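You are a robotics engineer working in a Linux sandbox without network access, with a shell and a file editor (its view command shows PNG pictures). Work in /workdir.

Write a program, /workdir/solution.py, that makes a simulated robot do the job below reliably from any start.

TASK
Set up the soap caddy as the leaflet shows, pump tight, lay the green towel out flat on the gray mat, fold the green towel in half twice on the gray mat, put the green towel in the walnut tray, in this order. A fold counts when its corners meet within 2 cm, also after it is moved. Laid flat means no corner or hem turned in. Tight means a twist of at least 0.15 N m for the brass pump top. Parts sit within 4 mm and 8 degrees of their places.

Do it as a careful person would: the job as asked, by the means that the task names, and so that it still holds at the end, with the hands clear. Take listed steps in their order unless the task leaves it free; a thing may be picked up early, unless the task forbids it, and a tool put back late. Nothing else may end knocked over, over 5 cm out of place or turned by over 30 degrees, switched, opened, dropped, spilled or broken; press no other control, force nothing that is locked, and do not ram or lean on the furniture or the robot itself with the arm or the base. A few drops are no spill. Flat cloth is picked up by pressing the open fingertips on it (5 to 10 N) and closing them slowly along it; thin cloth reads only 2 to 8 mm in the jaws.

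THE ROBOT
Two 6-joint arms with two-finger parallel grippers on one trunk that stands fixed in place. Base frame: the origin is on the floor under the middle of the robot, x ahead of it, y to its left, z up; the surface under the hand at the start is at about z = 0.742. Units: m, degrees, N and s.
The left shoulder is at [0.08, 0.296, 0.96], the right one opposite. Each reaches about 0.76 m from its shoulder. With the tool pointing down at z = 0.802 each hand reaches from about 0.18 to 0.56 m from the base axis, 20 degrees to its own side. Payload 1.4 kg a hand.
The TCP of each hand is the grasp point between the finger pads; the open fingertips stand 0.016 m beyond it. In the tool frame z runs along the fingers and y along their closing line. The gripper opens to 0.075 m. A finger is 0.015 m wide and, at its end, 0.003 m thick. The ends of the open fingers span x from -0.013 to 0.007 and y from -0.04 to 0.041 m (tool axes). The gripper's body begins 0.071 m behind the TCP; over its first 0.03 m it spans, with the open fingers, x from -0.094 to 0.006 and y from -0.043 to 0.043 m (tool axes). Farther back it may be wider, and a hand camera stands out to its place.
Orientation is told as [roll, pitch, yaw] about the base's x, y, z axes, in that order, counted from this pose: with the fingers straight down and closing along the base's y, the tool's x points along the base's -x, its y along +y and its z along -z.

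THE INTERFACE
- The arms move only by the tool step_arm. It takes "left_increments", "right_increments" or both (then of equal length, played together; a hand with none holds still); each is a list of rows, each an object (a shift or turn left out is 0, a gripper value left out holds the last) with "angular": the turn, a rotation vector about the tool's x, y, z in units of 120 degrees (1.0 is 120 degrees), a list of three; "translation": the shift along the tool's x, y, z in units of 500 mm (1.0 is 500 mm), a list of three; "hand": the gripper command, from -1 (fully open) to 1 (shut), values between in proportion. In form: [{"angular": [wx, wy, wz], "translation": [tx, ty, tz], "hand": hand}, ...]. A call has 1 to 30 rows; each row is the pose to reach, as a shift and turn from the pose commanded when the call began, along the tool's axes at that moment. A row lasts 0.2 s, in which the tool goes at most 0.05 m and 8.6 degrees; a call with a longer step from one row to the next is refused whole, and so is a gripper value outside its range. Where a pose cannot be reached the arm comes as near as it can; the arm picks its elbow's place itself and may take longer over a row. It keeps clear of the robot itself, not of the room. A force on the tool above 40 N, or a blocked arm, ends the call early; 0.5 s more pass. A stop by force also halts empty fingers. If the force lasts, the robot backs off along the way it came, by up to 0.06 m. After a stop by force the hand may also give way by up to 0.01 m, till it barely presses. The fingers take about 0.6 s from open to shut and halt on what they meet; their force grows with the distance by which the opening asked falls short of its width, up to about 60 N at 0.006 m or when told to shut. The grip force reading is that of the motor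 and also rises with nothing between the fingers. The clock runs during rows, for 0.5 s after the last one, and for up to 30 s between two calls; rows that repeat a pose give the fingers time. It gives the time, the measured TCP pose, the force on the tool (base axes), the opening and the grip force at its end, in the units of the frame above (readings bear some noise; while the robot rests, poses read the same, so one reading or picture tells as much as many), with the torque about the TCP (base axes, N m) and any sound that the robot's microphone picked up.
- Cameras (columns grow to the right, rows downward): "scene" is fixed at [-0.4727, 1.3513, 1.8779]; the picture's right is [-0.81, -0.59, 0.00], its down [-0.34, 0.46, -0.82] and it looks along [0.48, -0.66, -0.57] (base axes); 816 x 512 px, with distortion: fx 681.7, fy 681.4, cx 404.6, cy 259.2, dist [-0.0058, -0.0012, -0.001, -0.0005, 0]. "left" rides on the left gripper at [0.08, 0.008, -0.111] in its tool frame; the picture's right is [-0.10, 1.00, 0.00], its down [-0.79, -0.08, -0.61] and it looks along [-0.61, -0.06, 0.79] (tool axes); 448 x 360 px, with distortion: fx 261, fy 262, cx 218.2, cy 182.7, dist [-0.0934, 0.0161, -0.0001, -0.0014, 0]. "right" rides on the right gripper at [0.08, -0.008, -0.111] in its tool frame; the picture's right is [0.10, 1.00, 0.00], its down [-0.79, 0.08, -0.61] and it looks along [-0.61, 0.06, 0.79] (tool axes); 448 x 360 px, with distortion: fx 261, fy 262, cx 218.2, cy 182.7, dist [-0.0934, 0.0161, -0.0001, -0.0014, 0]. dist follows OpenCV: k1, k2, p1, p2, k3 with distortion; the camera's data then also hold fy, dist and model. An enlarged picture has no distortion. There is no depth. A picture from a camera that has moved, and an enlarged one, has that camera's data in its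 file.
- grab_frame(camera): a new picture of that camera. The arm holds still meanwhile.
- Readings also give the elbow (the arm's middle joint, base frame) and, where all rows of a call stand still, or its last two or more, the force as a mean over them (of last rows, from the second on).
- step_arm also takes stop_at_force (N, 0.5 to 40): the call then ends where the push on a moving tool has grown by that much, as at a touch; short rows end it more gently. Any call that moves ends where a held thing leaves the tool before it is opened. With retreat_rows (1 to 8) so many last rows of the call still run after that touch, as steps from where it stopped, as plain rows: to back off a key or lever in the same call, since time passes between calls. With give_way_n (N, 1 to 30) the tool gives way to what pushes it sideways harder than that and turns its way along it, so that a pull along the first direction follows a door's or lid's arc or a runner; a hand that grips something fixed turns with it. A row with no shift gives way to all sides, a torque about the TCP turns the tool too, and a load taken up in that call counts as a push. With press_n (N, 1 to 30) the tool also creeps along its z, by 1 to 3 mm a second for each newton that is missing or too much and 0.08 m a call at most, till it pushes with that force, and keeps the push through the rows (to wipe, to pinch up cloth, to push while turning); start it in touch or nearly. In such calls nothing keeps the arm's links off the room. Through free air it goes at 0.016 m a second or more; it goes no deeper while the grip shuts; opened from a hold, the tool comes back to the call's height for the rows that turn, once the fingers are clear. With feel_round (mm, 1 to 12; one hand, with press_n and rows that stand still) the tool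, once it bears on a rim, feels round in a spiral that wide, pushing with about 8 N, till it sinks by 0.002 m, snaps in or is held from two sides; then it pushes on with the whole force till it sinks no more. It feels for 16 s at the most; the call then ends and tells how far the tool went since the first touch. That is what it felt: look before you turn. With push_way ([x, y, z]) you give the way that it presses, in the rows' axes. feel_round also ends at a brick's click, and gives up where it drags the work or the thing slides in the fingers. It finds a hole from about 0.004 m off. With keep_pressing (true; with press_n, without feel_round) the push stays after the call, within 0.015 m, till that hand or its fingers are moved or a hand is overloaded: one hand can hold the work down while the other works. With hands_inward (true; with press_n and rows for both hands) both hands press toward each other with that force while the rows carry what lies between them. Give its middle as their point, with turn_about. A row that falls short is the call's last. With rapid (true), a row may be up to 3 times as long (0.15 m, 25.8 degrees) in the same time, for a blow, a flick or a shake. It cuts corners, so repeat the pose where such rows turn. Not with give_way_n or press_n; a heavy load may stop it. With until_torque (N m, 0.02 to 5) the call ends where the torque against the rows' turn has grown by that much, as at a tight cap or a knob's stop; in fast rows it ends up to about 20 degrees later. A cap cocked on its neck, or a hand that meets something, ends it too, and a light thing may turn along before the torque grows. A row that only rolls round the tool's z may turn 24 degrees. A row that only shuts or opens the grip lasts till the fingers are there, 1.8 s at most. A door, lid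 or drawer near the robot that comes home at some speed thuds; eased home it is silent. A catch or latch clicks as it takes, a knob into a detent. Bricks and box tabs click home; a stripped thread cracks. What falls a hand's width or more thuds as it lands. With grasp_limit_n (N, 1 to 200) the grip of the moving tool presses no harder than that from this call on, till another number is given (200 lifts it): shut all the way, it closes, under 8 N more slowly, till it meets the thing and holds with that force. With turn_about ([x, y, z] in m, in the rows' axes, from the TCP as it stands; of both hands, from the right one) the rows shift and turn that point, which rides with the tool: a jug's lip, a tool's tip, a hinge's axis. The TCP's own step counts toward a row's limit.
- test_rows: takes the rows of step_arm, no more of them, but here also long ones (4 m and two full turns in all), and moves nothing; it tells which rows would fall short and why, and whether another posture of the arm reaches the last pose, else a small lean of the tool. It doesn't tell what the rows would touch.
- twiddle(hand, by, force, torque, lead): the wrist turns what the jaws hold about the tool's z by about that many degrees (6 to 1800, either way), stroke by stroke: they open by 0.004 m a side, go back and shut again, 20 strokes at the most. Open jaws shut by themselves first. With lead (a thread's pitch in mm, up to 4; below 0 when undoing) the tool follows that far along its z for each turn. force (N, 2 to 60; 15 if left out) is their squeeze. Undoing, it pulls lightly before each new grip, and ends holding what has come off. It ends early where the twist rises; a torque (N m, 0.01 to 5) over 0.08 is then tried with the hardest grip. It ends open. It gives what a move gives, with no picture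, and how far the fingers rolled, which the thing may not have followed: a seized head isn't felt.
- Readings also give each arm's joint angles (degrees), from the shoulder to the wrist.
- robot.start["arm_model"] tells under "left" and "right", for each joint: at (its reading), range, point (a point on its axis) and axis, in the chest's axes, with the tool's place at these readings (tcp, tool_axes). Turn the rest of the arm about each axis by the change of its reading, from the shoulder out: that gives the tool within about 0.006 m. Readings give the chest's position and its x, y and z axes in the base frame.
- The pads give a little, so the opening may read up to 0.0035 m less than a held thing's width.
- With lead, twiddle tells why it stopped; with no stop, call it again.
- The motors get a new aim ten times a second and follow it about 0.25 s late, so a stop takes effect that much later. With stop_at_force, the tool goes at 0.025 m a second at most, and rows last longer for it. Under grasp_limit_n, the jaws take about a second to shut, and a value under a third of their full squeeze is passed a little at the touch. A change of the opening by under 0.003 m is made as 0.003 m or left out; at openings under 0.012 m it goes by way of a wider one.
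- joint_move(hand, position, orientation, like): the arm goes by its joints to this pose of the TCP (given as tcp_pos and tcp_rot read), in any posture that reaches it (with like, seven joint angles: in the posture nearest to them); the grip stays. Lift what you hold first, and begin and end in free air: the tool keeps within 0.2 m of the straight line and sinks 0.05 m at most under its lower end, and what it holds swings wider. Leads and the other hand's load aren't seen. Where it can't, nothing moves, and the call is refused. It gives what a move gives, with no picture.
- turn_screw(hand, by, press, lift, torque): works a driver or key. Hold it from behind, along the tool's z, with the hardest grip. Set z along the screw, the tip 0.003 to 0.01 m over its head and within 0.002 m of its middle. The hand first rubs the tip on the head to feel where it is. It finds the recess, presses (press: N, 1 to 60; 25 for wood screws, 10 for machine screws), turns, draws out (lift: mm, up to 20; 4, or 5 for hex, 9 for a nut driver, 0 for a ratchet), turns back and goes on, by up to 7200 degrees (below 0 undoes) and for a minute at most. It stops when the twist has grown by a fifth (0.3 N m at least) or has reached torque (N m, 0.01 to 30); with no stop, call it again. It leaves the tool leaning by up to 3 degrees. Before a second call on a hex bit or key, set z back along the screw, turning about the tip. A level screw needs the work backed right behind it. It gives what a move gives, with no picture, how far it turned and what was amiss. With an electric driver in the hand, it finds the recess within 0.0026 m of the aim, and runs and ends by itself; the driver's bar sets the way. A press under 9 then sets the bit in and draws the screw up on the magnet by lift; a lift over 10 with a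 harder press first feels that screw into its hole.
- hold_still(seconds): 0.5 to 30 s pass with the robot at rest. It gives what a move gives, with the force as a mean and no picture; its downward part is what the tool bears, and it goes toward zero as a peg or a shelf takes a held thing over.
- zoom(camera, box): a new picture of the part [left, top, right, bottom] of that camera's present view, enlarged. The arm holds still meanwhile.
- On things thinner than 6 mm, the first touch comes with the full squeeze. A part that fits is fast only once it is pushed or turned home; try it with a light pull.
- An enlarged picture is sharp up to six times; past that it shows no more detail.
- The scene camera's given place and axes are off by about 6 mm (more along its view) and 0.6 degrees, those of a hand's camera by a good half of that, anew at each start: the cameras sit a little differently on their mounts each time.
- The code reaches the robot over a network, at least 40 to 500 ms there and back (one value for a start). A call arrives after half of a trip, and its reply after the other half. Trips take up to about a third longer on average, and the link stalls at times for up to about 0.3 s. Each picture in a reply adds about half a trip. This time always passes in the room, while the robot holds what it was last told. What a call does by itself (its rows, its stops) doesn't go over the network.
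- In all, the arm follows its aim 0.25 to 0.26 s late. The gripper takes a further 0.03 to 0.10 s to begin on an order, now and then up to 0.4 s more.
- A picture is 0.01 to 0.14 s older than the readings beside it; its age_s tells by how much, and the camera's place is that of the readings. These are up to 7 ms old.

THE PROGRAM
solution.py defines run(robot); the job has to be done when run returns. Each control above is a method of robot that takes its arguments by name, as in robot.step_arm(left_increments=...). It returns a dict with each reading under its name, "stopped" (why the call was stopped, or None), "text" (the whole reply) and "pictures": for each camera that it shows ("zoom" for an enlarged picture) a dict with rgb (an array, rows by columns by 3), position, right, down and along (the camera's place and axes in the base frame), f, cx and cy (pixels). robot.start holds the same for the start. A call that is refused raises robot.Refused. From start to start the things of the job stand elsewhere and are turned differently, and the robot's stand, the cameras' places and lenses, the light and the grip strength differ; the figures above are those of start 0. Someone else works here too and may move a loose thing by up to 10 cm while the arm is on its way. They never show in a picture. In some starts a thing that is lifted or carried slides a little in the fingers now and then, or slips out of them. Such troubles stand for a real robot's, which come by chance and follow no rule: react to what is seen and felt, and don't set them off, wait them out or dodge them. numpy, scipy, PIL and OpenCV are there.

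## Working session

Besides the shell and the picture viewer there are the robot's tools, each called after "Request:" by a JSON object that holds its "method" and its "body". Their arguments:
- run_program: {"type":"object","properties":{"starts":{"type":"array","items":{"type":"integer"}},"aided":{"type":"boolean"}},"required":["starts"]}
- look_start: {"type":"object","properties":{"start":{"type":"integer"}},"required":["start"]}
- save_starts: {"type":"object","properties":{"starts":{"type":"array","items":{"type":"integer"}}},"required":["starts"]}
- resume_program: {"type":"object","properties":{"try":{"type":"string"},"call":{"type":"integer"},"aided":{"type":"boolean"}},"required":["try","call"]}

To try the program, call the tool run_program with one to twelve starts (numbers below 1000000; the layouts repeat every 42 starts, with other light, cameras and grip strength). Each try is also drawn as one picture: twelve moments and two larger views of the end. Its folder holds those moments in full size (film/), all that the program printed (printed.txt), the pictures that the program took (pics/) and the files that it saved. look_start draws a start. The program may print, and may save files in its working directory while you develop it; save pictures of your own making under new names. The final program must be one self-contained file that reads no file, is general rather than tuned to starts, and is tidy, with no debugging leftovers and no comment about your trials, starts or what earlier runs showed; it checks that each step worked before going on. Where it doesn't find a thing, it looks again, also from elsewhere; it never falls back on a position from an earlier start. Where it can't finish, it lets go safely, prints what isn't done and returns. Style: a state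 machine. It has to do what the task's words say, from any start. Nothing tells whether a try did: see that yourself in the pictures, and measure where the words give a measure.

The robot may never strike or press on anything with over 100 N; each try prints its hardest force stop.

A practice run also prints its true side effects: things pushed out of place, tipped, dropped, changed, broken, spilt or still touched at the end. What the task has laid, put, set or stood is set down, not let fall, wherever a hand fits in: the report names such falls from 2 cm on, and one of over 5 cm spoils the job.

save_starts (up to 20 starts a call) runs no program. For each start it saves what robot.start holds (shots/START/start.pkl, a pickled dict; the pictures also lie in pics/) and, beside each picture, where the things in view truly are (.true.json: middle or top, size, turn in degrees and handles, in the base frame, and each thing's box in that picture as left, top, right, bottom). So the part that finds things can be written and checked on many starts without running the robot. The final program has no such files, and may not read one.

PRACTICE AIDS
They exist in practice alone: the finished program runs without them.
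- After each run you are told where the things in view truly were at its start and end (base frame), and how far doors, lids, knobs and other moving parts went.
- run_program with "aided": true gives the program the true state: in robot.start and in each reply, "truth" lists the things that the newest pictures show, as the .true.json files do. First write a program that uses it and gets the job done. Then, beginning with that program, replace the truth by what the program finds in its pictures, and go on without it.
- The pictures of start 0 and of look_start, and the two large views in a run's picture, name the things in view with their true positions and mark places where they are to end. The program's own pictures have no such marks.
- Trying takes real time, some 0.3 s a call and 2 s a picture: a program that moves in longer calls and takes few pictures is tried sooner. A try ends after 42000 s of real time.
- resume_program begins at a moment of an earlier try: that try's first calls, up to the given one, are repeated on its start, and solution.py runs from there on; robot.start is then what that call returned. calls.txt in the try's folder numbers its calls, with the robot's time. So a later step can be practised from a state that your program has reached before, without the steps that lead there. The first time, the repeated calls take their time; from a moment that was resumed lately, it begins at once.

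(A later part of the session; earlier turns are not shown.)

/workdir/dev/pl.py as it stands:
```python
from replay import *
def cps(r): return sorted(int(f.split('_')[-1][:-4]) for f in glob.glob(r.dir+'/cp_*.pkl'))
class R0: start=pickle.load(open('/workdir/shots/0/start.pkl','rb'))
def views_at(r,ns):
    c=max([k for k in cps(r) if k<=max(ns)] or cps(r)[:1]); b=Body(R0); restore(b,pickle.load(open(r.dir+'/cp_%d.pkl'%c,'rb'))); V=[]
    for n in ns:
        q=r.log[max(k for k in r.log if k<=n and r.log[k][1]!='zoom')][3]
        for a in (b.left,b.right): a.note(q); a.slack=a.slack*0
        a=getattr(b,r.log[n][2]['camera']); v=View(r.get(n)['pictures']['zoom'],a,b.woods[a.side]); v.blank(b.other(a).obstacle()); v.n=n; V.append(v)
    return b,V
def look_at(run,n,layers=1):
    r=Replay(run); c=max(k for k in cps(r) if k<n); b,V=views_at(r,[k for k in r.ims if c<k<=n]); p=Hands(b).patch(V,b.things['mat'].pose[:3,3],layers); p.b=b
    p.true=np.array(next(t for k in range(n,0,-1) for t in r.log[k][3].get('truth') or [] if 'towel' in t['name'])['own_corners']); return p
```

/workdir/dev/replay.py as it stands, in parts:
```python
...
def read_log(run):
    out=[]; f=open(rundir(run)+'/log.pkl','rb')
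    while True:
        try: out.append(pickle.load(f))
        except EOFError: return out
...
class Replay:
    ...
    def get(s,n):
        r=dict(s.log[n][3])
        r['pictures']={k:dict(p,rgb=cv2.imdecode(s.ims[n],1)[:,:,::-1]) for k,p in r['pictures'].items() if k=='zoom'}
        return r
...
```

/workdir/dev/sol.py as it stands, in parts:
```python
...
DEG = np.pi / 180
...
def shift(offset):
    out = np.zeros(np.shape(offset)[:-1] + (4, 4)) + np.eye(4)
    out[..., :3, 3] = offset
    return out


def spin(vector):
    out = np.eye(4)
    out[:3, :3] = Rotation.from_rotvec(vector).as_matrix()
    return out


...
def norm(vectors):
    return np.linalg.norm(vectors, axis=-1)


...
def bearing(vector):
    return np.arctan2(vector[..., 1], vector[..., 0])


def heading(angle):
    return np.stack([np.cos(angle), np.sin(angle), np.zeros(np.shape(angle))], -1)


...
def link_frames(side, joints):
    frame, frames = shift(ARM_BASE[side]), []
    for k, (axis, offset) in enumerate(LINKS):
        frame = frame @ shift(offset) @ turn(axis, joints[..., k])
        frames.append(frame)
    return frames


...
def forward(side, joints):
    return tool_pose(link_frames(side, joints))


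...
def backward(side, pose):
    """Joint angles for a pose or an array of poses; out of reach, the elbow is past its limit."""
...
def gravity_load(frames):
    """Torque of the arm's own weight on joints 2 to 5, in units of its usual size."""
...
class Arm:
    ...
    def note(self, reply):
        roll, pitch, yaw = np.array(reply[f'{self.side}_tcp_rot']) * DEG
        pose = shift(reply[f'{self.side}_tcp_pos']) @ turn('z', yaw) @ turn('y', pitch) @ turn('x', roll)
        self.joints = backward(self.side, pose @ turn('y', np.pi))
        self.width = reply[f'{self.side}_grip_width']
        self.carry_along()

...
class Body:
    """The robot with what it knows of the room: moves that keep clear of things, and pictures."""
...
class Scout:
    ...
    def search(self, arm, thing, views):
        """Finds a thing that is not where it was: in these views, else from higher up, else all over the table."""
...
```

View /workdir/runs/064_start271/film.png

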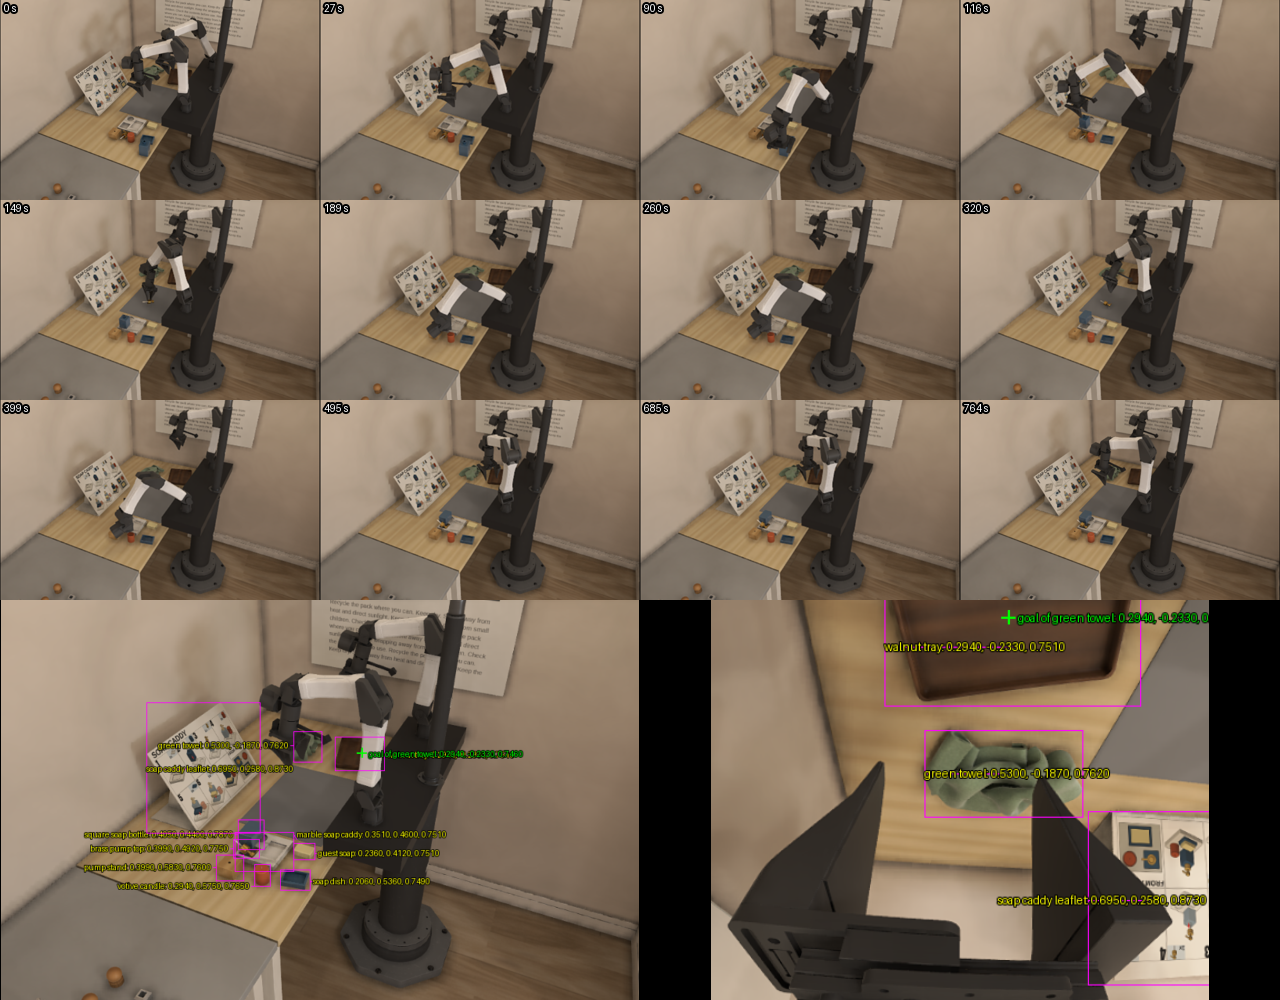

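```bash
cd /workdir/dev; export OMP_NUM_THREADS=1; cat > h1.py <<'E'
from pl import *
r=Replay(sys.argv[1]); a,b=map(int,sys.argv[2:4]); last=None
for n in range(a,b):
    T={t['name']:t for t in r.log[n][3].get('truth') or []}
    s=' '.join('%s %s %s'%(k.split()[-1],(np.array(t.get('centre',t.get('top')))*1e3).round(1).tolist(),t.get('yaw')) for k,t in T.items() if k.split()[-1] in sys.argv[4:])
    if s and s!=last: print(n,r.log[n][1],s,r.log[n][3].get('left_contact_force'))
    last=s or last
print([t for t in T.values() if 'top' in t['name']])
E
python h1.py 064_start271 122 256 bottle top | awk 'NR<22 || NR%4==0 || NR>58' | cut -c1-200; grep -h -A0 "grip 0.02" ../runs/064_*/out.txt | grep down | cut -c1-150
```

```text
122 step_arm bottle [383.0, 493.0, 793.0] -90.0 top [391.0, 499.0, 849.0] 30.0 [-1.5, -0.4, 1.2]
123 step_arm bottle [383.0, 493.0, 793.0] -90.0 top [392.0, 500.0, 845.0] 29.0 [-2.5, -5.3, 0.4]
124 step_arm bottle [383.0, 493.0, 793.0] -90.0 top [390.0, 497.0, 843.0] 30.0 [1.5, 6.6, -2.1]
125 step_arm bottle [383.0, 493.0, 793.0] -90.0 top [392.0, 500.0, 849.0] 30.0 [-2.2, -5.2, -1.8]
126 zoom bottle [383.0, 494.0, 793.0] -90.0 top [392.0, 500.0, 850.0] 30.0 None
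128 step_arm bottle [383.0, 494.0, 793.0] -90.0 top [393.0, 500.0, 849.0] 29.0 [-2.4, -6.5, 1.2]
129 step_arm bottle [383.0, 494.0, 793.0] -90.0 top [393.0, 499.0, 844.0] 29.0 [-2.8, -4.6, 1.4]
131 step_arm bottle [383.0, 494.0, 793.0] -90.0 top [393.0, 499.0, 845.0] 29.0 [3.5, 6.1, -4.1]
132 step_arm bottle [383.0, 494.0, 793.0] -90.0 top [393.0, 499.0, 843.0] 29.0 [-0.3, 1.8, 3.3]
133 step_arm bottle [384.0, 494.0, 793.0] -90.0 top [393.0, 500.0, 847.0] 29.0 [0.5, 1.6, -2.9]
134 step_arm bottle [384.0, 494.0, 793.0] -90.0 top [392.0, 497.0, 843.0] 29.0 [2.4, 7.8, -3.0]
135 step_arm bottle [384.0, 494.0, 793.0] -90.0 top [394.0, 500.0, 848.0] 29.0 [0.8, -0.7, -2.3]
136 step_arm bottle [384.0, 494.0, 793.0] -90.0 top [393.0, 499.0, 847.0] 29.0 [0.0, -0.2, 0.1]
139 step_arm bottle [384.0, 494.0, 793.0] -90.0 top [393.0, 498.0, 845.0] 29.0 [2.6, 8.7, -3.2]
140 step_arm bottle [384.0, 494.0, 793.0] -90.0 top [392.0, 500.0, 845.0] 30.0 [1.1, 3.4, -2.4]
141 step_arm bottle [384.0, 494.0, 793.0] -90.0 top [393.0, 500.0, 845.0] 30.0 [1.5, 5.3, -2.9]
142 step_arm bottle [384.0, 494.0, 793.0] -90.0 top [393.0, 501.0, 847.0] 30.0 [-0.7, -1.5, -2.5]
143 step_arm bottle [384.0, 494.0, 793.0] -90.0 top [393.0, 500.0, 843.0] 30.0 [-2.2, -1.3, 2.7]
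144 step_arm bottle [384.0, 494.0, 793.0] -90.0 top [393.0, 501.0, 844.0] 30.0 [-3.4, -4.1, 0.2]
145 step_arm bottle [384.0, 494.0, 793.0] -90.0 top [392.0, 499.0, 843.0] 30.0 [2.3, 5.2, -2.2]
146 step_arm bottle [384.0, 494.0, 793.0] -90.0 top [393.0, 500.0, 846.0] 30.0 [0.6, 1.6, -3.5]
151 step_arm bottle [384.0, 494.0, 794.0] -90.0 top [395.0, 500.0, 844.0] 30.0 [-4.1, -5.3, 2.0]
155 step_arm bottle [384.0, 494.0, 793.0] -90.0 top [394.0, 500.0, 845.0] 29.0 [-0.7, -2.2, -3.2]
161 step_arm bottle [384.0, 495.0, 793.0] -90.0 top [394.0, 500.0, 845.0] 30.0 [1.5, 2.8, -1.5]
165 step_arm bottle [383.0, 495.0, 793.0] -90.0 top [392.0, 501.0, 844.0] 30.0 [-0.9, -0.9, -3.4]
171 step_arm bottle [384.0, 495.0, 793.0] -90.0 top [393.0, 500.0, 847.0] 31.0 [-2.5, -5.3, 0.7]
180 step_arm bottle [384.0, 494.0, 793.0] -90.0 top [393.0, 498.0, 843.0] 31.0 [1.6, 7.8, -2.2]
184 step_arm bottle [385.0, 495.0, 794.0] -90.0 top [396.0, 500.0, 842.0] 32.0 [-2.6, -5.5, 2.4]
190 step_arm bottle [384.0, 495.0, 793.0] -90.0 top [393.0, 501.0, 846.0] 31.0 [-3.4, -9.4, 2.1]
194 step_arm bottle [384.0, 495.0, 793.0] -90.0 top [393.0, 501.0, 843.0] 32.0 [-0.9, -0.4, 4.2]
198 step_arm bottle [384.0, 495.0, 793.0] -90.0 top [394.0, 498.0, 843.0] 31.0 [1.1, 6.7, -1.8]
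203 step_arm bottle [384.0, 495.0, 793.0] -90.0 top [394.0, 499.0, 844.0] 31.0 [-2.9, -7.8, 2.8]
204 step_arm bottle [384.0, 495.0, 793.0] -90.0 top [394.0, 499.0, 843.0] 32.0 [0.6, 0.9, 6.0]
205 step_arm bottle [384.0, 495.0, 793.0] -90.0 top [394.0, 499.0, 843.0] 31.0 [-3.2, -3.1, 0.9]
211 step_arm bottle [384.0, 495.0, 793.0] -90.0 top [394.0, 499.0, 843.0] 32.0 [-0.7, 4.5, 1.4]
212 step_arm bottle [384.0, 495.0, 793.0] -90.0 top [394.0, 500.0, 843.0] 32.0 [-4.1, -2.8, 2.7]
214 step_arm bottle [384.0, 495.0, 793.0] -90.0 top [394.0, 499.0, 843.0] 32.0 [-3.6, 1.1, 2.4]
215 step_arm bottle [384.0, 495.0, 793.0] -90.0 top [395.0, 500.0, 843.0] 32.0 [-6.5, -2.8, 6.4]
216 step_arm bottle [384.0, 495.0, 793.0] -90.0 top [393.0, 500.0, 843.0] 33.0 [-1.1, 5.5, 3.6]
217 step_arm bottle [384.0, 495.0, 793.0] -90.0 top [393.0, 500.0, 844.0] 32.0 [-2.1, 3.4, 0.4]
218 step_arm bottle [384.0, 495.0, 793.0] -90.0 top [394.0, 499.0, 844.0] 31.0 [-3.6, -6.3, 2.6]
219 step_arm bottle [384.0, 495.0, 793.0] -90.0 top [394.0, 499.0, 844.0] 32.0 [-0.2, 3.6, 1.4]
226 step_arm bottle [384.0, 495.0, 793.0] -90.0 top [394.0, 500.0, 844.0] 33.0 [-3.9, -1.8, 10.3]
227 step_arm bottle [384.0, 495.0, 793.0] -90.0 top [393.0, 500.0, 844.0] 33.0 [-2.8, 3.8, 6.6]
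228 step_arm bottle [384.0, 495.0, 793.0] -90.0 top [394.0, 499.0, 844.0] 32.0 [-5.4, -4.9, 6.3]
233 step_arm bottle [384.0, 495.0, 793.0] -90.0 top [394.0, 499.0, 844.0] 33.0 [-4.4, 6.8, 7.2]
236 step_arm bottle [384.0, 494.0, 793.0] -90.0 top [394.0, 499.0, 844.0] 33.0 [-7.2, 5.8, 9.8]
237 step_arm bottle [385.0, 495.0, 794.0] -90.0 top [396.0, 499.0, 844.0] 34.0 [-9.9, -0.1, 13.0]
239 step_arm bottle [385.0, 495.0, 794.0] -90.0 top [396.0, 498.0, 844.0] 34.0 [-6.0, 1.4, 9.6]
240 step_arm bottle [385.0, 495.0, 793.0] -90.0 top [396.0, 498.0, 844.0] 33.0 [-6.5, 0.1, 9.6]
246 step_arm bottle [385.0, 495.0, 793.0] -90.0 top [395.0, 498.0, 844.0] 34.0 [-4.1, 1.0, 10.2]
248 step_arm bottle [385.0, 495.0, 794.0] -90.0 top [396.0, 499.0, 844.0] 34.0 [-10.4, -13.4, 16.4]
249 step_arm bottle [384.0, 497.0, 795.0] -90.0 top [392.0, 501.0, 845.0] 28.0 [0.3, 3.7, -1.6]
250 step_arm bottle [405.0, 441.0, 787.0] -122.0 top [404.0, 272.0, 776.0] -53.0 [0.8, 1.6, 8.7]
252 step_arm bottle [405.0, 441.0, 787.0] -122.0 top [383.0, 234.0, 766.0] -55.0 [2.7, 3.7, 9.7]
253 step_arm bottle [405.0, 441.0, 787.0] -122.0 top [386.0, 229.0, 758.0] -64.0 [2.2, 1.7, 6.9]
254 step_arm bottle [405.0, 441.0, 787.0] -122.0 top [379.0, 216.0, 757.0] -92.0 [-0.5, -0.5, -2.3]
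[{'name': 'brass pump top', 'centre': [0.379, 0.216, 0.757], 'size': [0.048, 0.03, 0.081], 'yaw': -92.0, 'tilt': 101, 'foot_top_z': [0.731, 0.784]}]
 grip 0.0288 H 0.66 [-0.2 -0.8 -1.1] B 0.26 4 H 0.58 [-0.1 -0.4  8.4] r28 r8 B 0.32 4 H 0.46 [-0.1  0.   6.5] r7 r4 down [ 0.2  0.2 -1.8]
 grip 0.0288 H 0.58 [  0.5  -0.2 -13.9] B 0.17 3 H 0.65 [ 0.3 -0.6 -0.9] r28 r5 B 0.15 3 H 0.64 [-0.   0.   1.2] r5 r2 down [-1.6 -0.1  3.3]
 grip 0.0289 H 0.63 [-0.2 -0.6 -8.4] B -0.02 5 H 0.59 [-0.  -0.5 -5.7] r28 r7 B 0.05 6 H 0.58 [ 0.  -0.  -1.2] r6 r4 down [-1.4  0.6  3.4]
 grip 0.0291 H 0.6 [0.4 1.  5.1] B 0.24 1 H 0.55 [-0.2  0.6  0.5] r28 r9 B 0.38 5 H 0.5 [-0.1  0.3 -0.5] r8 r5 down [2.1 0.2 3.1]
 grip 0.0286 H 0.62 [-0.2  0.1  6.2] B 0.27 3 H 0.56 [-0.5  0.3  6.9] r28 r7 B 0.37 5 H 0.41 [ 0.2  0.1 -2.8] r6 r3 down [ 3.1 -0.7  3.9]
 grip 0.0289 H 0.56 [  0.5  -0.1 -24.5] B 0.22 3 H 0.61 [ 0.6 -0.9  3.7] r28 r5 B 0.06 2 H 0.58 [ 0.  -0.2  0. ] r4 r2 down [ 1.5  0.  -0.4]
 grip 0.0289 H 0.66 [-1.  -0.2 -0.6] B 0.27 2 H 0.62 [-0.4  0.4  1.1] r28 r8 B 0.43 3 H 0.52 [-0.2  0.4 -0.7] r7 r4 down [ 1.1  0.4 -1.3]
 grip 0.0288 H 0.65 [  0.4   1.1 -17.9] B 0.26 2 H 0.64 [-0.1  0.2 -3.6] r28 r5 B 0.0 2 H 0.63 [-0.1  0.1 -2.1] r4 r3 down [-1.3 -1.4 -2.3]
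 grip 0.0288 H 0.59 [  0.   -0.3 -12.8] B 0.19 2 H 0.62 [-0.  -0.4 -4.7] r28 r6 B 0.16 3 H 0.54 [-0.4  0.9 -1. ] r5 r3 down [ 0.2 -0.3  2.9]
 grip 0.0288 H 0.57 [  0.1  -1.  -14. ] B -0.01 1 H 0.61 [0.8 0.3 7. ] r28 r5 B -0.01 2 H 0.6 [ 0.3 -0.3  4. ] r4 r3 down [-0.3 -0.1 -2.2]
 grip 0.0284 H 0.64 [-0.9 -0.7 -3.9] B 0.09 1 H 0.57 [-0.2  0.4 -3.3] r28 r5 B 0.11 3 H 0.56 [-0.1  0.2 -3.1] r4 r3 down [-0.3  0.  -1.1]
 grip 0.0288 H 0.52 [-0.6 -0.4  8.6] B 0.63 3 H 0.54 [-0.3  0.1 -7.8] r28 r12 B 0.45 5 H 0.49 [ 0.4 -0.2  5.5] r11 r4 down [-0.   0.7  1.5]
 grip 0.0286 H 0.56 [ -0.2  -0.6 -12.9] B 0.21 3 H 0.65 [-0.2 -0.1 -6.8] r28 r6 B 0.0 5 H 0.64 [-0.3  0.3  0.2] r6 r4 down [ 0.8 -1.   1.7]
```

```bash
cd /workdir/dev; export OMP_NUM_THREADS=1; cat > h2.py <<'E'
from pl import *
r=Replay(sys.argv[1]); b=Body(R0)
for n in map(int,sys.argv[2:]):
    e=r.log[n]
    if e[1]=='zoom': continue
    b.left.note(e[3]); T={t['name'].split()[-1]:t for t in e[3]['truth']}
    rows=e[2].get('left_increments'); p=forward('left',b.left.joints)
    print(n,len(rows),(p[:3,:3]@rows[-1]['translation']*500),b.left.joints/DEG,np.array(e[3]['left_tcp_pos'])*1e3,e[3]['left_tcp_rot'],np.array(T['top']['centre'])*1e3,T['top'].get('tilt'),T['bottle'].get('tilt'),e[3]['stopped'])
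E
python h2.py 064_start271 $(seq 112 132) 143 194 236 237 246 247 248 249 250 | cut -c1-200; ls *.py | tr '\n' ' '; cat zs.py
```

```text
112 2 [-0. -0. -0.] [-34.4  25.5 136.8  11.7 -45.9 -82.9] [344.3 213.5 762.9] [-1.4, -46.2, 51.7] [358. 223. 758.] 101 0 None
113 3 [ 8.1 -5.6 37.3] [-34.3  19.4 135.1  19.  -45.8 -82.9] [347.2 211.7 793.5] [-2.0, -46.1, 52.2] [361. 221. 787.] 101 0 None
115 17 [-184.7  -47.5 -270. ] [ 57.4  46.9  81.4  79.   49.  -57.2] [374.6 513.8 908.2] [2.3, 54.3, 128.4] [389. 496. 897.] 0 0 None
118 2 [  0.8  -0.5 -16.7] [ 57.5  49.2  81.6  77.5  50.3 -57.4] [376.9 515.  895.3] [3.6, 55.7, 130.3] [392. 497. 884.] 1 0 None
119 1 [-0.5  2.2  5.2] [ 57.5  49.3  81.5  77.   50.2 -57.5] [377.4 516.3 894.3] [2.9, 55.5, 129.8] [392. 498. 883.] 1 0 None
120 1 [-0.5  0.1  0.7] [ 57.5  49.2  81.6  76.8  50.2 -57.7] [377.6 516.5 894. ] [2.9, 55.4, 129.9] [392. 499. 882.] 1 0 None
121 1 [-1.6 -1.2  1.6] [ 57.7  48.6  82.1  76.6  50.2 -57.4] [376.3 516.8 896.3] [1.9, 55.3, 129.1] [391. 499. 884.] 1 0 None
122 5 [  2.   -3.6 -46.4] [ 57.4  52.7  83.4  71.   49.8 -57.9] [377.  515.7 859.8] [2.5, 54.9, 129.4] [391. 499. 849.] 0 0 None
123 1 [3.4 3.3 2.5] [ 57.4  54.1  82.1  71.6  49.9 -56.8] [377.9 517.1 855.6] [2.0, 55.2, 128.4] [392. 500. 845.] 1 0 None
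124 1 [-1.2 -2.1  5.7] [ 57.4  53.5  83.5  71.1  49.9 -57.7] [376.  513.9 854.8] [3.9, 55.3, 130.5] [390. 497. 843.] 1 0 None
125 1 [3.3 5.  6. ] [ 57.5  52.7  83.4  70.9  50.2 -57.6] [377.7 516.1 860.3] [1.7, 55.2, 128.8] [392. 500. 849.] 1 0 None
128 1 [-0.1 -2.2 -9.3] [ 57.3  53.1  82.6  71.5  50.2 -57.4] [379.2 516.4 860.7] [1.7, 55.3, 128.5] [393. 500. 849.] 1 0 None
129 1 [-0.9 -0.8 -4.6] [ 57.3  54.   82.6  71.1  50.4 -56.9] [378.6 515.8 855.3] [1.7, 55.6, 128.3] [393. 499. 844.] 1 0 None
130 1 [ 0.1 -0.5  8.5] [ 57.2  53.9  82.6  71.1  50.4 -57. ] [379.3 515.5 856. ] [1.6, 55.6, 128.2] [393. 499. 844.] 1 0 None
131 1 [-3.4  0.9  0.8] [ 57.5  53.8  82.6  71.2  50.3 -57. ] [377.9 516.9 856.7] [1.7, 55.5, 128.5] [393. 499. 845.] 1 0 None
132 5 [  1.8  -3.4 -16.6] [ 57.2  53.7  83.3  70.   50.4 -57.4] [379.2 515.3 853.8] [1.3, 55.4, 128.2] [393. 499. 843.] 1 0 None
143 6 [ -3.7  -6.2 -21.3] [ 57.7  53.4  83.9  69.2  50.9 -57.3] [378.  517.5 853.9] [0.0, 55.6, 127.7] [393. 500. 843.] 2 0 None
194 5 [ -3.   -2.5 -18.1] [ 58.   54.   84.2  68.8  52.6 -56.2] [378.1 518.4 853.7] [-1.8, 57.2, 126.8] [393. 501. 843.] 2 0 None
236 1 [ 1.5 -0.3 -0.9] [ 57.4  51.6  87.8  63.9  53.4 -57.9] [381.5 514.2 854.7] [-5.8, 56.6, 124.1] [394. 499. 844.] 4 0 None
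237 5 [  2.2   2.9 -15.2] [ 57.3  52.8  86.4  65.4  53.9 -57.4] [383.2 514.2 853.8] [-4.6, 57.5, 124.9] [396. 499. 844.] 3 2 None
246 1 [0.6 3.8 5. ] [ 57.8  52.3  87.1  64.2  53.9 -57.1] [381.5 517.3 853.8] [-7.0, 57.0, 123.2] [395. 498. 844.] 5 1 None
247 1 [ 2.1  5.1 -4.6] [ 57.8  52.4  87.   64.2  53.9 -57.2] [381.7 517.5 853.4] [-6.9, 57.0, 123.3] [395. 498. 844.] 5 1 None
248 4 [ -0.1   1.2 -13. ] [ 57.8  53.5  85.4  66.   54.  -56.6] [382.2 518.9 853. ] [-5.6, 57.6, 124.2] [396. 499. 844.] 4 2 None
249 5 [ 0.  -9.2 62.5] [ 57.4  46.9  90.5  59.2  49.  -58.4] [378.5 519.3 858.8] [-12.1, 50.0, 117.8] [392. 501. 845.] 8 4 None
250 16 [ -76.4  223.3 -204.9] [-27.1  27.5 142.6 -15.6 -56.9 -63.3] [390.3 263.4 776.1] [-5.3, -60.3, 53.3] [404. 272. 776.] 132 90 None
a_.py build.py c10.py c11.py c12.py c4.py c5.py c6.py c7.py c8.py c9.py cal1.py cal2.py cal3.py col.py cr.py dry.py e1.py ed.py f0.py f0b.py f0c.py f1.py f1b.py f1c.py f2.py f3.py f4.py f5.py fits.py flat.py fric.py g1.py g10.py g11.py g12.py g13.py g2.py g3.py g4.py g5.py g6.py g7.py g8.py g9.py geo.py h1.py h2.py held.py lg.py lib0.py lq.py mont.py o1.py o2.py o3.py o4.py o5.py o6.py o7.py o8.py ov.py pk.py pk2.py pl.py pp.py pv.py rec.py rect.py replay.py rj.py rv.py sheet.py sol.py sol_024.py stops.py t_a.py t_b.py t_c.py t_caddy.py t_cal.py t_f2.py t_job.py t_parts.py t_sweep.py t_towel.py t_twice.py table.py tc.py tq.py tq2.py tr.py tt.py tv.py tv1.py tv2.py tv3.py ty.py x.py x2.py zq.py zs.py # zs.py cols scale run:first-last ... -> a.png, zoom pictures by call number
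from replay import *
ims=[]
for a in sys.argv[3:]:
    run,rg=a.split(':'); r=Replay(run); lo,hi=map(int,rg.split('-'))
    for n,f in r.files.items():
        if lo<=n<=hi:
            im=cv2.imread(f); im=cv2.resize(im,(round(im.shape[1]*360/im.shape[0]),360),interpolation=cv2.INTER_AREA); cv2.putText(im,str(n),(3,22),0,.8,(0,255,255),2); ims.append(im)
sheet(ims,int(sys.argv[1]),scale=float(sys.argv[2]))
```

```bash
cd /workdir/dev; export OMP_NUM_THREADS=1; cat > h3.py <<'E'
from pl import *
import re
# true axis offsets of the pump at each push
for d in sorted(sum((glob.glob(f'/workdir/runs/{a}_*') for a in sys.argv[1:]),[])):
    txt=open(d+'/out.txt').read(); m=re.search(r'== seat the pump call (\d+).*?\n(.*?)== \D+ call (\d+)',txt,re.S)
    if not m: continue
    L={e[0]:e for e in read_log(d.split('/')[-1])}; out=[]; b=Body(R0); zooms=0
    for n in range(int(m[1])+1,int(m[3])+1):
        e=L[n]
        if e[1]=='zoom': continue
        T={t['name'].split()[-1]:t for t in e[3].get('truth') or []}; rows=e[2].get('left_increments')
        if 'top' not in T or 'bottle' not in T or not rows: continue
        b.left.note(e[3]); p=forward('left',b.left.joints); v=p[:3,:3]@rows[-1]['translation']*500
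        c=np.array(T['top']['centre']); off=(c-heading(T['top']['yaw']*DEG)*.0092-T['bottle']['centre'])*1e3
        if len(rows)>=3 and v[2]<-6 and v[2]>-28 and norm(off[:2])<8 and c[2]<.847 and b.left.width<.031 and rows[-1]['hand']==1: out.append('%.1f,%.1f,%d/%d'%(off[0],off[1],c[2]*1e3-838,T['top'].get('tilt',0))); J=b.left.joints; sl=np.arccos(-p[2,2])/DEG; cam=bearing(p[:3,0])/DEG
    print(d.split('/')[-1].replace('_start',' '),m[2].count(' down '),'slant %d cam %d j5 %d'%(sl,cam,J[4]/DEG),' '.join(out[:7]))
E
python h3.py 056 057 064
```

```text
057 11 3 slant 55 cam -57 j5 54 0.1,-1.4,5/2 2.1,1.6,5/1 0.2,0.5,1/1
057 2 3 slant 59 cam 108 j5 -55 3.2,1.0,5/1 0.2,1.0,5/1 0.2,0.0,0/0
057 21 1 slant 55 cam -80 j5 54 0.8,0.2,1/1
057 45 1 slant 6 cam -143 j5 0 0.7,-0.1,0/1
057 48 1 slant 78 cam 139 j5 62 -0.0,0.5,0/0
057 50 2 slant 9 cam -167 j5 0 0.1,0.8,2/6
057 51 4 slant 49 cam 96 j5 -47 0.9,0.6,0/0 0.8,1.5,5/0 -1.2,0.5,5/1 0.8,0.5,1/1
057 52 3 slant 60 cam -54 j5 54 1.0,-0.5,5/2 -2.0,0.4,4/2 0.0,0.4,0/0
057 54 10 slant 1 cam -169 j5 0 -2.0,-2.1,5/2 -1.0,-0.1,5/3 0.0,-0.9,5/3 -1.0,0.9,3/3 -1.8,1.5,4/0 -2.8,0.5,5/0 -2.9,-1.4,4/0
057 61 2 slant 55 cam -48 j5 51 2.0,0.5,5/2 -1.0,-0.5,1/1
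057 64 6 slant 50 cam 57 j5 -49 0.3,2.3,5/1 -0.7,2.3,5/1 -0.7,0.3,5/1 -0.7,1.3,5/1 -0.6,1.4,5/1 -0.6,-0.6,0/0
057 79 11 slant 54 cam -92 j5 47 -1.8,-0.5,5/2 1.2,1.5,5/2 -2.8,0.5,5/2 -1.8,1.7,5/2 -0.8,0.7,5/2 2.2,0.7,5/1 -2.8,0.5,5/3
064 252 1 slant 72 cam -110 j5 -68 0.3,-0.7,0/1
064 253 3 slant 54 cam -71 j5 46 -1.9,-1.2,5/1 1.0,0.9,3/1 0.1,-0.2,0/0
064 256 3 slant 53 cam 109 j5 -49 -1.8,1.0,5/1 -1.8,1.0,5/1 0.2,-0.2,1/1
064 257 2 slant 74 cam 158 j5 30 -1.6,0.6,5/1 -0.8,-0.2,1/1
064 259 2 slant 78 cam -93 j5 -64 3.0,-0.9,5/1
064 265 1 slant 55 cam 91 j5 -50 -0.2,-0.7,1/1
064 266 1 slant 80 cam 150 j5 26 0.1,-0.8,0/0
064 269 1 slant 55 cam -59 j5 52 -0.9,0.6,1/1
064 271 12 slant 57 cam -55 j5 53 2.0,0.5,5/1 1.0,1.4,5/2 3.0,1.4,6/2 2.0,0.4,6/2 1.1,-0.7,5/2 3.2,0.1,4/2 1.2,1.1,5/2
064 272 1 slant 52 cam 91 j5 -49 0.8,-0.7,0/0
064 275 6 slant 7 cam -164 j5 -1 -1.1,0.2,4/1 -3.1,0.2,4/0 -2.1,-1.8,4/1 -0.1,1.4,5/1 -1.1,-0.8,4/1 -0.1,0.2,0/1
064 289 2 slant 53 cam -99 j5 45 1.2,-0.5,4/1 0.2,0.5,1/1
```

```bash
cd /workdir/dev; for r in 057_start54 057_start79 057_start64 064_start275; do sed -n '/== seat the pump/,/== tighten/p' ../runs/$r/out.txt | grep down | sed 's/.*B /B /; s/  */ /g' | tr '\n' ';' ; echo; done; cat fits.py
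```

```text
B 0.0 4 H 0.61 [ -0.6 0.3 -13.6] r8 r4 down [-0.5 -1.1 2. ];B -0.02 5 H 0.59 [ -0.4 0.2 -10.9] r8 r3 down [-0.1 -1.4 1.9];B 0.01 3 H 0.62 [ -0.7 0.8 -11.2] r9 r4 down [ 0.7 -1.4 1.4];B 0.0 5 H 0.62 [ -0.1 -0.1 -10. ] r9 r4 down [-0.1 -1. -1.4];B 0.4 5 H 0.43 [-0.1 0.1 3.2] r5 r5 down [0.1 0.7 2.2];B 0.4 5 H 0.43 [ 0.1 -0.1 -1.1] r5 r4 down [-1.1 -0.1 2. ];B 0.41 4 H 0.43 [-0. 0.1 1.4] r5 r4 down [-0.9 -0.8 2. ];B 0.4 5 H 0.44 [-0.2 0.3 2.6] r5 r4 down [1. 2.1 2.1];B 0.39 5 H 0.45 [0. 0. 2.4] r5 r4 down [-0.8 -0.4 1.7];B 0.4 4 H 0.45 [ 0. -0.1 -2.6] r5 r4 down [ 2.2 -1.5 -1.6];
B 0.0 3 H 0.62 [ 0.1 -0.1 1.9] r5 r4 down [-0.8 -1.6 2.4];B 0.0 3 H 0.62 [ 0. -0.1 0.3] r5 r3 down [2.3 1.6 2.4];B 0.0 4 H 0.62 [-0.2 0.2 -3.3] r5 r4 down [-1.4 -0.9 2.1];B 0.0 2 H 0.62 [ 0. -0. -1.3] r6 r3 down [-0.8 0.1 2.2];B 0.0 4 H 0.64 [ 0.1 -0. 1.4] r4 r3 down [-1. -1.6 2.3];B 0.11 2 H 0.6 [ 0.5 -0.7 4. ] r5 r3 down [2.7 0.1 3.4];B 0.0 4 H 0.61 [-0. 0. -0.] r4 r3 down [-1.4 -0.9 3. ];B 0.0 3 H 0.62 [-0.1 0.1 -1.9] r4 r3 down [-0.9 -1.7 2.5];B 0.0 5 H 0.62 [ 0.1 -0.1 1.1] r5 r2 down [1.3 0.2 1.1];B 0.0 6 H 0.62 [ 0.1 0. -4.9] r3 r2 down [-4.3 -0.9 1.5];B 0.0 3 H 0.63 [-0.1 0.2 0. ] r5 r2 down [ 1.5 -1. -1. ];
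B 0.1 2 H 0.59 [ 0.1 -0.2 -0.4] r4 r1 down [ 1.5 -0.6 4.5];B 0.1 1 H 0.58 [-0.1 0.2 -1.1] r3 r2 down [0.6 1.1 4. ];B 0.05 2 H 0.6 [ 0.1 -0. -0. ] r4 r2 down [-0.2 0.3 3.9];B 0.08 2 H 0.6 [-0.1 0.1 0.3] r4 r2 down [1.2 0.5 4.2];B 0.12 2 H 0.59 [-0. 0. -1.1] r3 r2 down [0.4 0.3 4.1];B 0.04 2 H 0.6 [ 0.1 -0.1 1.7] r4 r2 down [ 0.8 0.4 -0. ];
B 0.45 5 H 0.49 [ 0.4 -0.2 5.5] r11 r4 down [-0. 0.7 1.5];B 0.45 4 H 0.45 [ 0.2 -0.2 2.4] r10 r4 down [-1.9 -0.2 2.5];B 0.46 3 H 0.44 [-0.1 0.1 0. ] r11 r4 down [-1.2 -0.3 2. ];B 0.49 3 H 0.44 [ 0.1 -0. 0.6] r10 r4 down [1.2 1.3 2.3];B 0.43 4 H 0.43 [ 0. -0. -0.4] r11 r4 down [-0.3 -0.4 1.8];B 0.45 4 H 0.4 [-0.1 0. -1.3] r11 r4 down [ 0.5 -0.2 -2. ];
# fits.py run first last [cols scale]: pictures of these calls with the last fit drawn in
exec(open('/workdir/dev/replay.py').read())
R=Replay(sys.argv[1]); F={}
try:
    f=open(R.dir+'/fits.pkl','rb')
    while True: e=pickle.load(f); F[e[0]]=e
except (EOFError,FileNotFoundError): pass
ims=[]
for n,p in R.files.items():
    if int(sys.argv[2])<=n<=int(sys.argv[3]):
        im=cv2.imread(p)
        for u in (np.vstack(F[n][1]) if n in F else []): cv2.circle(im,tuple(np.round(u).astype(int).tolist()),1,(0,255,0),-1)
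        cv2.putText(im,str(n),(3,14),0,.5,(0,255,255),1); ims.append(im)
sheet(ims,int(sys.argv[4]) if len(sys.argv)>4 else 4,scale=float(sys.argv[5]) if len(sys.argv)>5 else .8)
```

```bash
cd /workdir/dev; export OMP_NUM_THREADS=1; cat > h4.py <<'E'
from pl import *
np.set_printoptions(precision=2)
def chain(run,side='left',upto=400):
    L=read_log(run); b=Body(R0); a=getattr(b,side); a.note(L[0][3]); C=forward(side,a.joints); out=[]
    for n,name,kw,q in L[1:upto]:
        rows=kw.get(side+'_increments')
        if not rows: continue
        if q['stopped'] or 'out of reach' in q['text'] or 'press_n' in kw or 'until_torque' in kw: break
        P=[C@shift(np.array(r['translation'])*.5)@spin(np.array(r['angular'])*120*DEG) for r in rows]; C=P[-1]
        before=a.joints; a.note(q); out.append((n,backward(side,np.array(P)),before,a.joints,rows[-1]['hand']))
    return out
if __name__=='__main__':
  for d in sorted(glob.glob('/workdir/runs/064_*')+glob.glob('/workdir/runs/057_*[57][49]')):
    O=[o for o in chain(d.split('/')[-1]) if o[4]<1 and len(o[1])>2]; F=[];S=[];G=[]
    for j in range(6):
        A=[];y=[]
        for n,Q,j0,j1,_ in O:
            mv=Q[-1,j]-Q[max(0,len(Q)-4),j]
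            if abs(mv)>2*DEG: g=np.r_[0,gravity_load(link_frames('left',j1)),0][j]; A.append([np.sign(mv),g,1]); y.append((Q[-1,j]-j1[j])/DEG)
        x=np.linalg.lstsq(A,y,rcond=None)[0]; F.append(x[0]); G.append(x[1]); S.append(np.std(A@x-y))
    print(d[-3:],len(O),np.array(F),np.array(G)[1:5],np.array(S))
E
python h4.py
```

```text
t54 48 [0.24 0.76 0.51 0.46 0.47 0.5 ] [-0.02  0.56 -0.05 -0.1 ] [0.16 0.26 0.43 0.3  0.13 0.2 ]
t79 40 [0.35 0.73 0.56 0.46 0.47 0.31] [-0.26  0.45 -0.17 -0.02] [0.1  0.19 0.23 0.2  0.09 0.2 ]
252 34 [0.25 0.53 0.61 0.37 0.43 0.39] [ 0.26  0.69 -0.02 -0.14] [0.2  0.23 0.27 0.37 0.12 0.27]
253 34 [0.35 0.64 0.57 0.26 0.43 0.36] [-0.01  0.65 -0.17 -0.15] [0.18 0.31 0.4  0.34 0.12 0.25]
256 36 [0.28 0.77 0.58 0.38 0.55 0.42] [-0.11 -0.25 -0.05 -0.07] [0.13 0.22 0.28 0.25 0.15 0.12]
257 41 [0.32 0.8  0.55 0.45 0.47 0.47] [-0.15 -0.19 -0.03 -0.06] [0.13 0.16 0.3  0.19 0.13 0.19]
259 39 [0.24 0.75 0.54 0.47 0.39 0.36] [-0.04 -0.09 -0.09 -0.26] [0.11 0.19 0.29 0.25 0.11 0.17]
265 40 [0.23 0.61 0.77 0.53 0.59 0.4 ] [ 0.11 -1.14  0.02 -0.09] [0.22 0.26 0.41 0.31 0.14 0.23]
266 39 [0.34 0.76 0.49 0.38 0.45 0.42] [-0.02 -0.03 -0.06 -0.26] [0.19 0.24 0.26 0.24 0.08 0.2 ]
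269 36 [0.31 0.88 0.5  0.35 0.51 0.47] [-0.29 -0.1  -0.21 -0.05] [0.23 0.25 0.42 0.35 0.15 0.22]
271 88 [0.19 0.68 0.56 0.38 0.46 0.54] [ 0.11  0.24 -0.1  -0.18] [0.26 0.27 0.43 0.33 0.12 0.2 ]
272 34 [0.24 0.71 0.56 0.53 0.43 0.39] [ 0.09 -0.66  0.1  -0.19] [0.1  0.17 0.24 0.27 0.14 0.18]
275 33 [0.27 0.88 0.49 0.33 0.38 0.4 ] [-0.36  0.09 -0.21 -0.15] [0.23 0.22 0.38 0.23 0.13 0.11]
289 39 [0.35 0.72 0.67 0.49 0.41 0.4 ] [-0.01  1.02 -0.21 -0.14] [0.18 0.16 0.2  0.26 0.2  0.23]
```

```bash
cd /workdir/dev; export OMP_NUM_THREADS=1; cat > h5.py <<'E'
from h4 import *
O=chain(sys.argv[1]); prev=None
f=lambda x:' '.join('%5.2f'%v for v in x/DEG)
for n,Q,j0,j1,_ in O:
    if int(sys.argv[2])<=n<=int(sys.argv[3]): print(n,len(Q),'dcmd',f(Q[-1]-prev),'| moved',f(j1-j0),'| lead',f(Q[-1]-j1))
    prev=Q[-1]
E
python h5.py 064_start271 115 147; cat fric.py
```

```text
115 17 dcmd 92.28 29.40 -54.88 60.96 95.61 26.40 | moved 91.64 27.59 -53.65 59.95 94.74 25.67 | lead  0.12  0.97 -1.43  1.19  0.99  0.36
118 2 dcmd  0.14  1.97  1.48 -2.71  1.13 -0.86 | moved  0.10  2.29  0.16 -1.47  1.32 -0.21 | lead  0.16  0.65 -0.10 -0.05  0.80 -0.29
119 1 dcmd  0.08 -1.47  0.14 -0.65 -0.88 -0.17 | moved  0.04  0.03 -0.05 -0.50 -0.05 -0.11 | lead  0.21 -0.86  0.09 -0.20 -0.04 -0.36
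120 1 dcmd  0.03 -0.30  0.18 -0.14 -0.19 -0.07 | moved -0.01 -0.06  0.09 -0.23 -0.03 -0.22 | lead  0.25 -1.10  0.17 -0.11 -0.19 -0.21
121 1 dcmd  0.04 -0.24  0.09  0.55 -0.18  0.69 | moved  0.19 -0.61  0.43 -0.16 -0.01  0.29 | lead  0.10 -0.72 -0.17  0.60 -0.37  0.19
122 5 dcmd -0.63  5.91  1.03 -5.91 -0.18 -0.65 | moved -0.26  4.06  1.40 -5.60 -0.40 -0.44 | lead -0.27  1.13 -0.53  0.28 -0.14 -0.01
123 1 dcmd -0.01  0.70 -1.54  0.70  0.91  0.84 | moved -0.03  1.41 -1.36  0.57  0.07  1.04 | lead -0.25  0.42 -0.71  0.42  0.70 -0.21
124 1 dcmd  0.09 -1.92  2.07 -1.00  0.19 -1.22 | moved  0.03 -0.52  1.44 -0.53  0.03 -0.88 | lead -0.19 -0.98 -0.09 -0.05  0.86 -0.55
125 1 dcmd  0.01 -0.18 -1.62  0.56  0.18  0.67 | moved  0.02 -0.85 -0.10 -0.21  0.30  0.09 | lead -0.19 -0.31 -1.61  0.72  0.75  0.02
128 1 dcmd -0.18  2.02 -0.76  0.42  0.14  0.62 | moved -0.18  0.42 -0.83  0.62  0.03  0.23 | lead -0.20  1.30 -1.53  0.51  0.86  0.41
129 1 dcmd  0.05  0.41  0.50 -0.87  0.11  0.43 | moved  0.04  0.89 -0.02 -0.36  0.14  0.53 | lead -0.18  0.82 -1.02  0.00  0.82  0.30
130 1 dcmd -0.06 -1.68  0.63  0.30 -0.23 -0.60 | moved -0.10 -0.11  0.00 -0.03  0.06 -0.11 | lead -0.13 -0.76 -0.39  0.33  0.53 -0.19
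131 1 dcmd  0.42 -0.37  0.30  0.38 -0.59 -0.05 | moved  0.28 -0.14  0.02  0.15 -0.13  0.01 | lead  0.00 -0.99 -0.11  0.56  0.08 -0.25
132 5 dcmd -0.53  2.24  0.21 -2.04  0.08 -0.06 | moved -0.27 -0.04  0.68 -1.23  0.12 -0.43 | lead -0.26  1.28 -0.58 -0.25  0.04  0.12
133 2 dcmd  0.43 -1.52 -1.72  1.91 -0.20  1.03 | moved  0.25  0.03 -1.26  1.52 -0.13  1.27 | lead -0.08 -0.27 -1.04  0.14 -0.03 -0.13
134 1 dcmd -0.49 -0.32  1.70 -0.68 -0.03 -1.29 | moved -0.27 -0.28  1.55 -1.24  0.01 -1.21 | lead -0.30 -0.31 -0.89  0.70 -0.07 -0.21
135 1 dcmd  0.52 -0.00 -2.13  1.68 -0.04  0.90 | moved  0.30  0.10 -1.65  1.67 -0.07  0.72 | lead -0.07 -0.42 -1.37  0.71 -0.04 -0.03
136 1 dcmd -0.59 -0.16  1.82 -1.12  0.09 -0.80 | moved -0.26 -0.01  0.57 -0.55  0.00 -0.20 | lead -0.40 -0.56 -0.12  0.14  0.04 -0.63
139 1 dcmd  0.69 -0.42  0.94 -1.22  0.87 -0.57 | moved  0.21 -0.29  0.68 -0.75  0.03 -0.55 | lead  0.09 -0.70  0.13 -0.33  0.88 -0.65
140 1 dcmd  0.16 -0.11  0.22 -0.45  0.27 -0.03 | moved  0.34  0.03  0.16 -0.18  0.24 -0.09 | lead -0.10 -0.84  0.20 -0.60  0.91 -0.59
141 1 dcmd -0.54 -0.13  0.04 -0.25  0.04  0.39 | moved -0.30 -0.15  0.27 -0.62  0.07 -0.04 | lead -0.34 -0.82 -0.03 -0.23  0.87 -0.16
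142 1 dcmd  0.60  0.08 -1.30  0.93 -0.18  0.34 | moved  0.22 -0.12 -0.30  0.40  0.01  0.11 | lead  0.04 -0.63 -1.04  0.30  0.68  0.08
143 6 dcmd -0.11  2.56  1.27 -2.01 -0.25  0.04 | moved -0.04  0.41  0.59 -1.10  0.28  0.13 | lead -0.03  1.52 -0.35 -0.61  0.16 -0.00
144 2 dcmd -0.51 -1.78 -1.28  1.48 -0.58 -0.76 | moved -0.26 -0.04 -0.47  0.58 -0.26 -0.38 | lead -0.28 -0.22 -1.16  0.29 -0.17 -0.38
145 1 dcmd  0.40 -0.53  1.39  0.35 -0.05  0.54 | moved  0.22 -0.14  0.49 -0.17 -0.07  0.10 | lead -0.10 -0.62 -0.26  0.82 -0.15  0.06
146 1 dcmd -0.44 -0.37 -1.39  0.54  0.11  0.11 | moved -0.18 -0.21 -0.51  0.67  0.02  0.14 | lead -0.36 -0.78 -1.14  0.70 -0.06  0.02
import sys; sys.path.insert(0,'dev')
from lib0 import *
np.set_printoptions(precision=2,suppress=True,linewidth=170)
for run in ('008_start1','008_start3'):
    L=pickle.load(open(f'runs/{run}/log.pkl','rb')); h='left'; prev=None; n=0; A=[]; dq=np.zeros(6)
    for e in L:
        if e['kind']!='move' or e.get('tag') not in('big','wait','fix'): continue
        q=ik(tcp(e['r'],h),h); c=ik(e['cmd'][h],h)
        if q is None: q=joints(e['r'],h)
        if prev is not None:
            if n<17 and run[-1]=='1': print(e['tag'].ljust(4),'dq',np.degrees(q-prev).round(1),'cmd-q',np.degrees(c-q),'err',((tcp(e['r'],h)-e.get('goal',e['cmd'][h]))[:3,3]*1e3).round(1))
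            if e['tag']=='big': dq=q-prev
            if e['tag']=='wait': A.append((np.degrees(dq),np.degrees(c-q)))
        prev=q; n+=1
    A=np.array(A)
    for j in range(6): print(j,'+',A[A[:,0,j]>3,1,j].mean().round(2),A[A[:,0,j]>3,1,j].std().round(2),'-',A[A[:,0,j]<-3,1,j].mean().round(2),A[A[:,0,j]<-3,1,j].std().round(2))
    ims=[e['pic']['rgb'][:,:,::-1] for e in L if e.get('tag')=='grip']
    for i,m in enumerate(ims): cv2.imwrite(f'dev/g{run[-1]}{i}.png',m)
```

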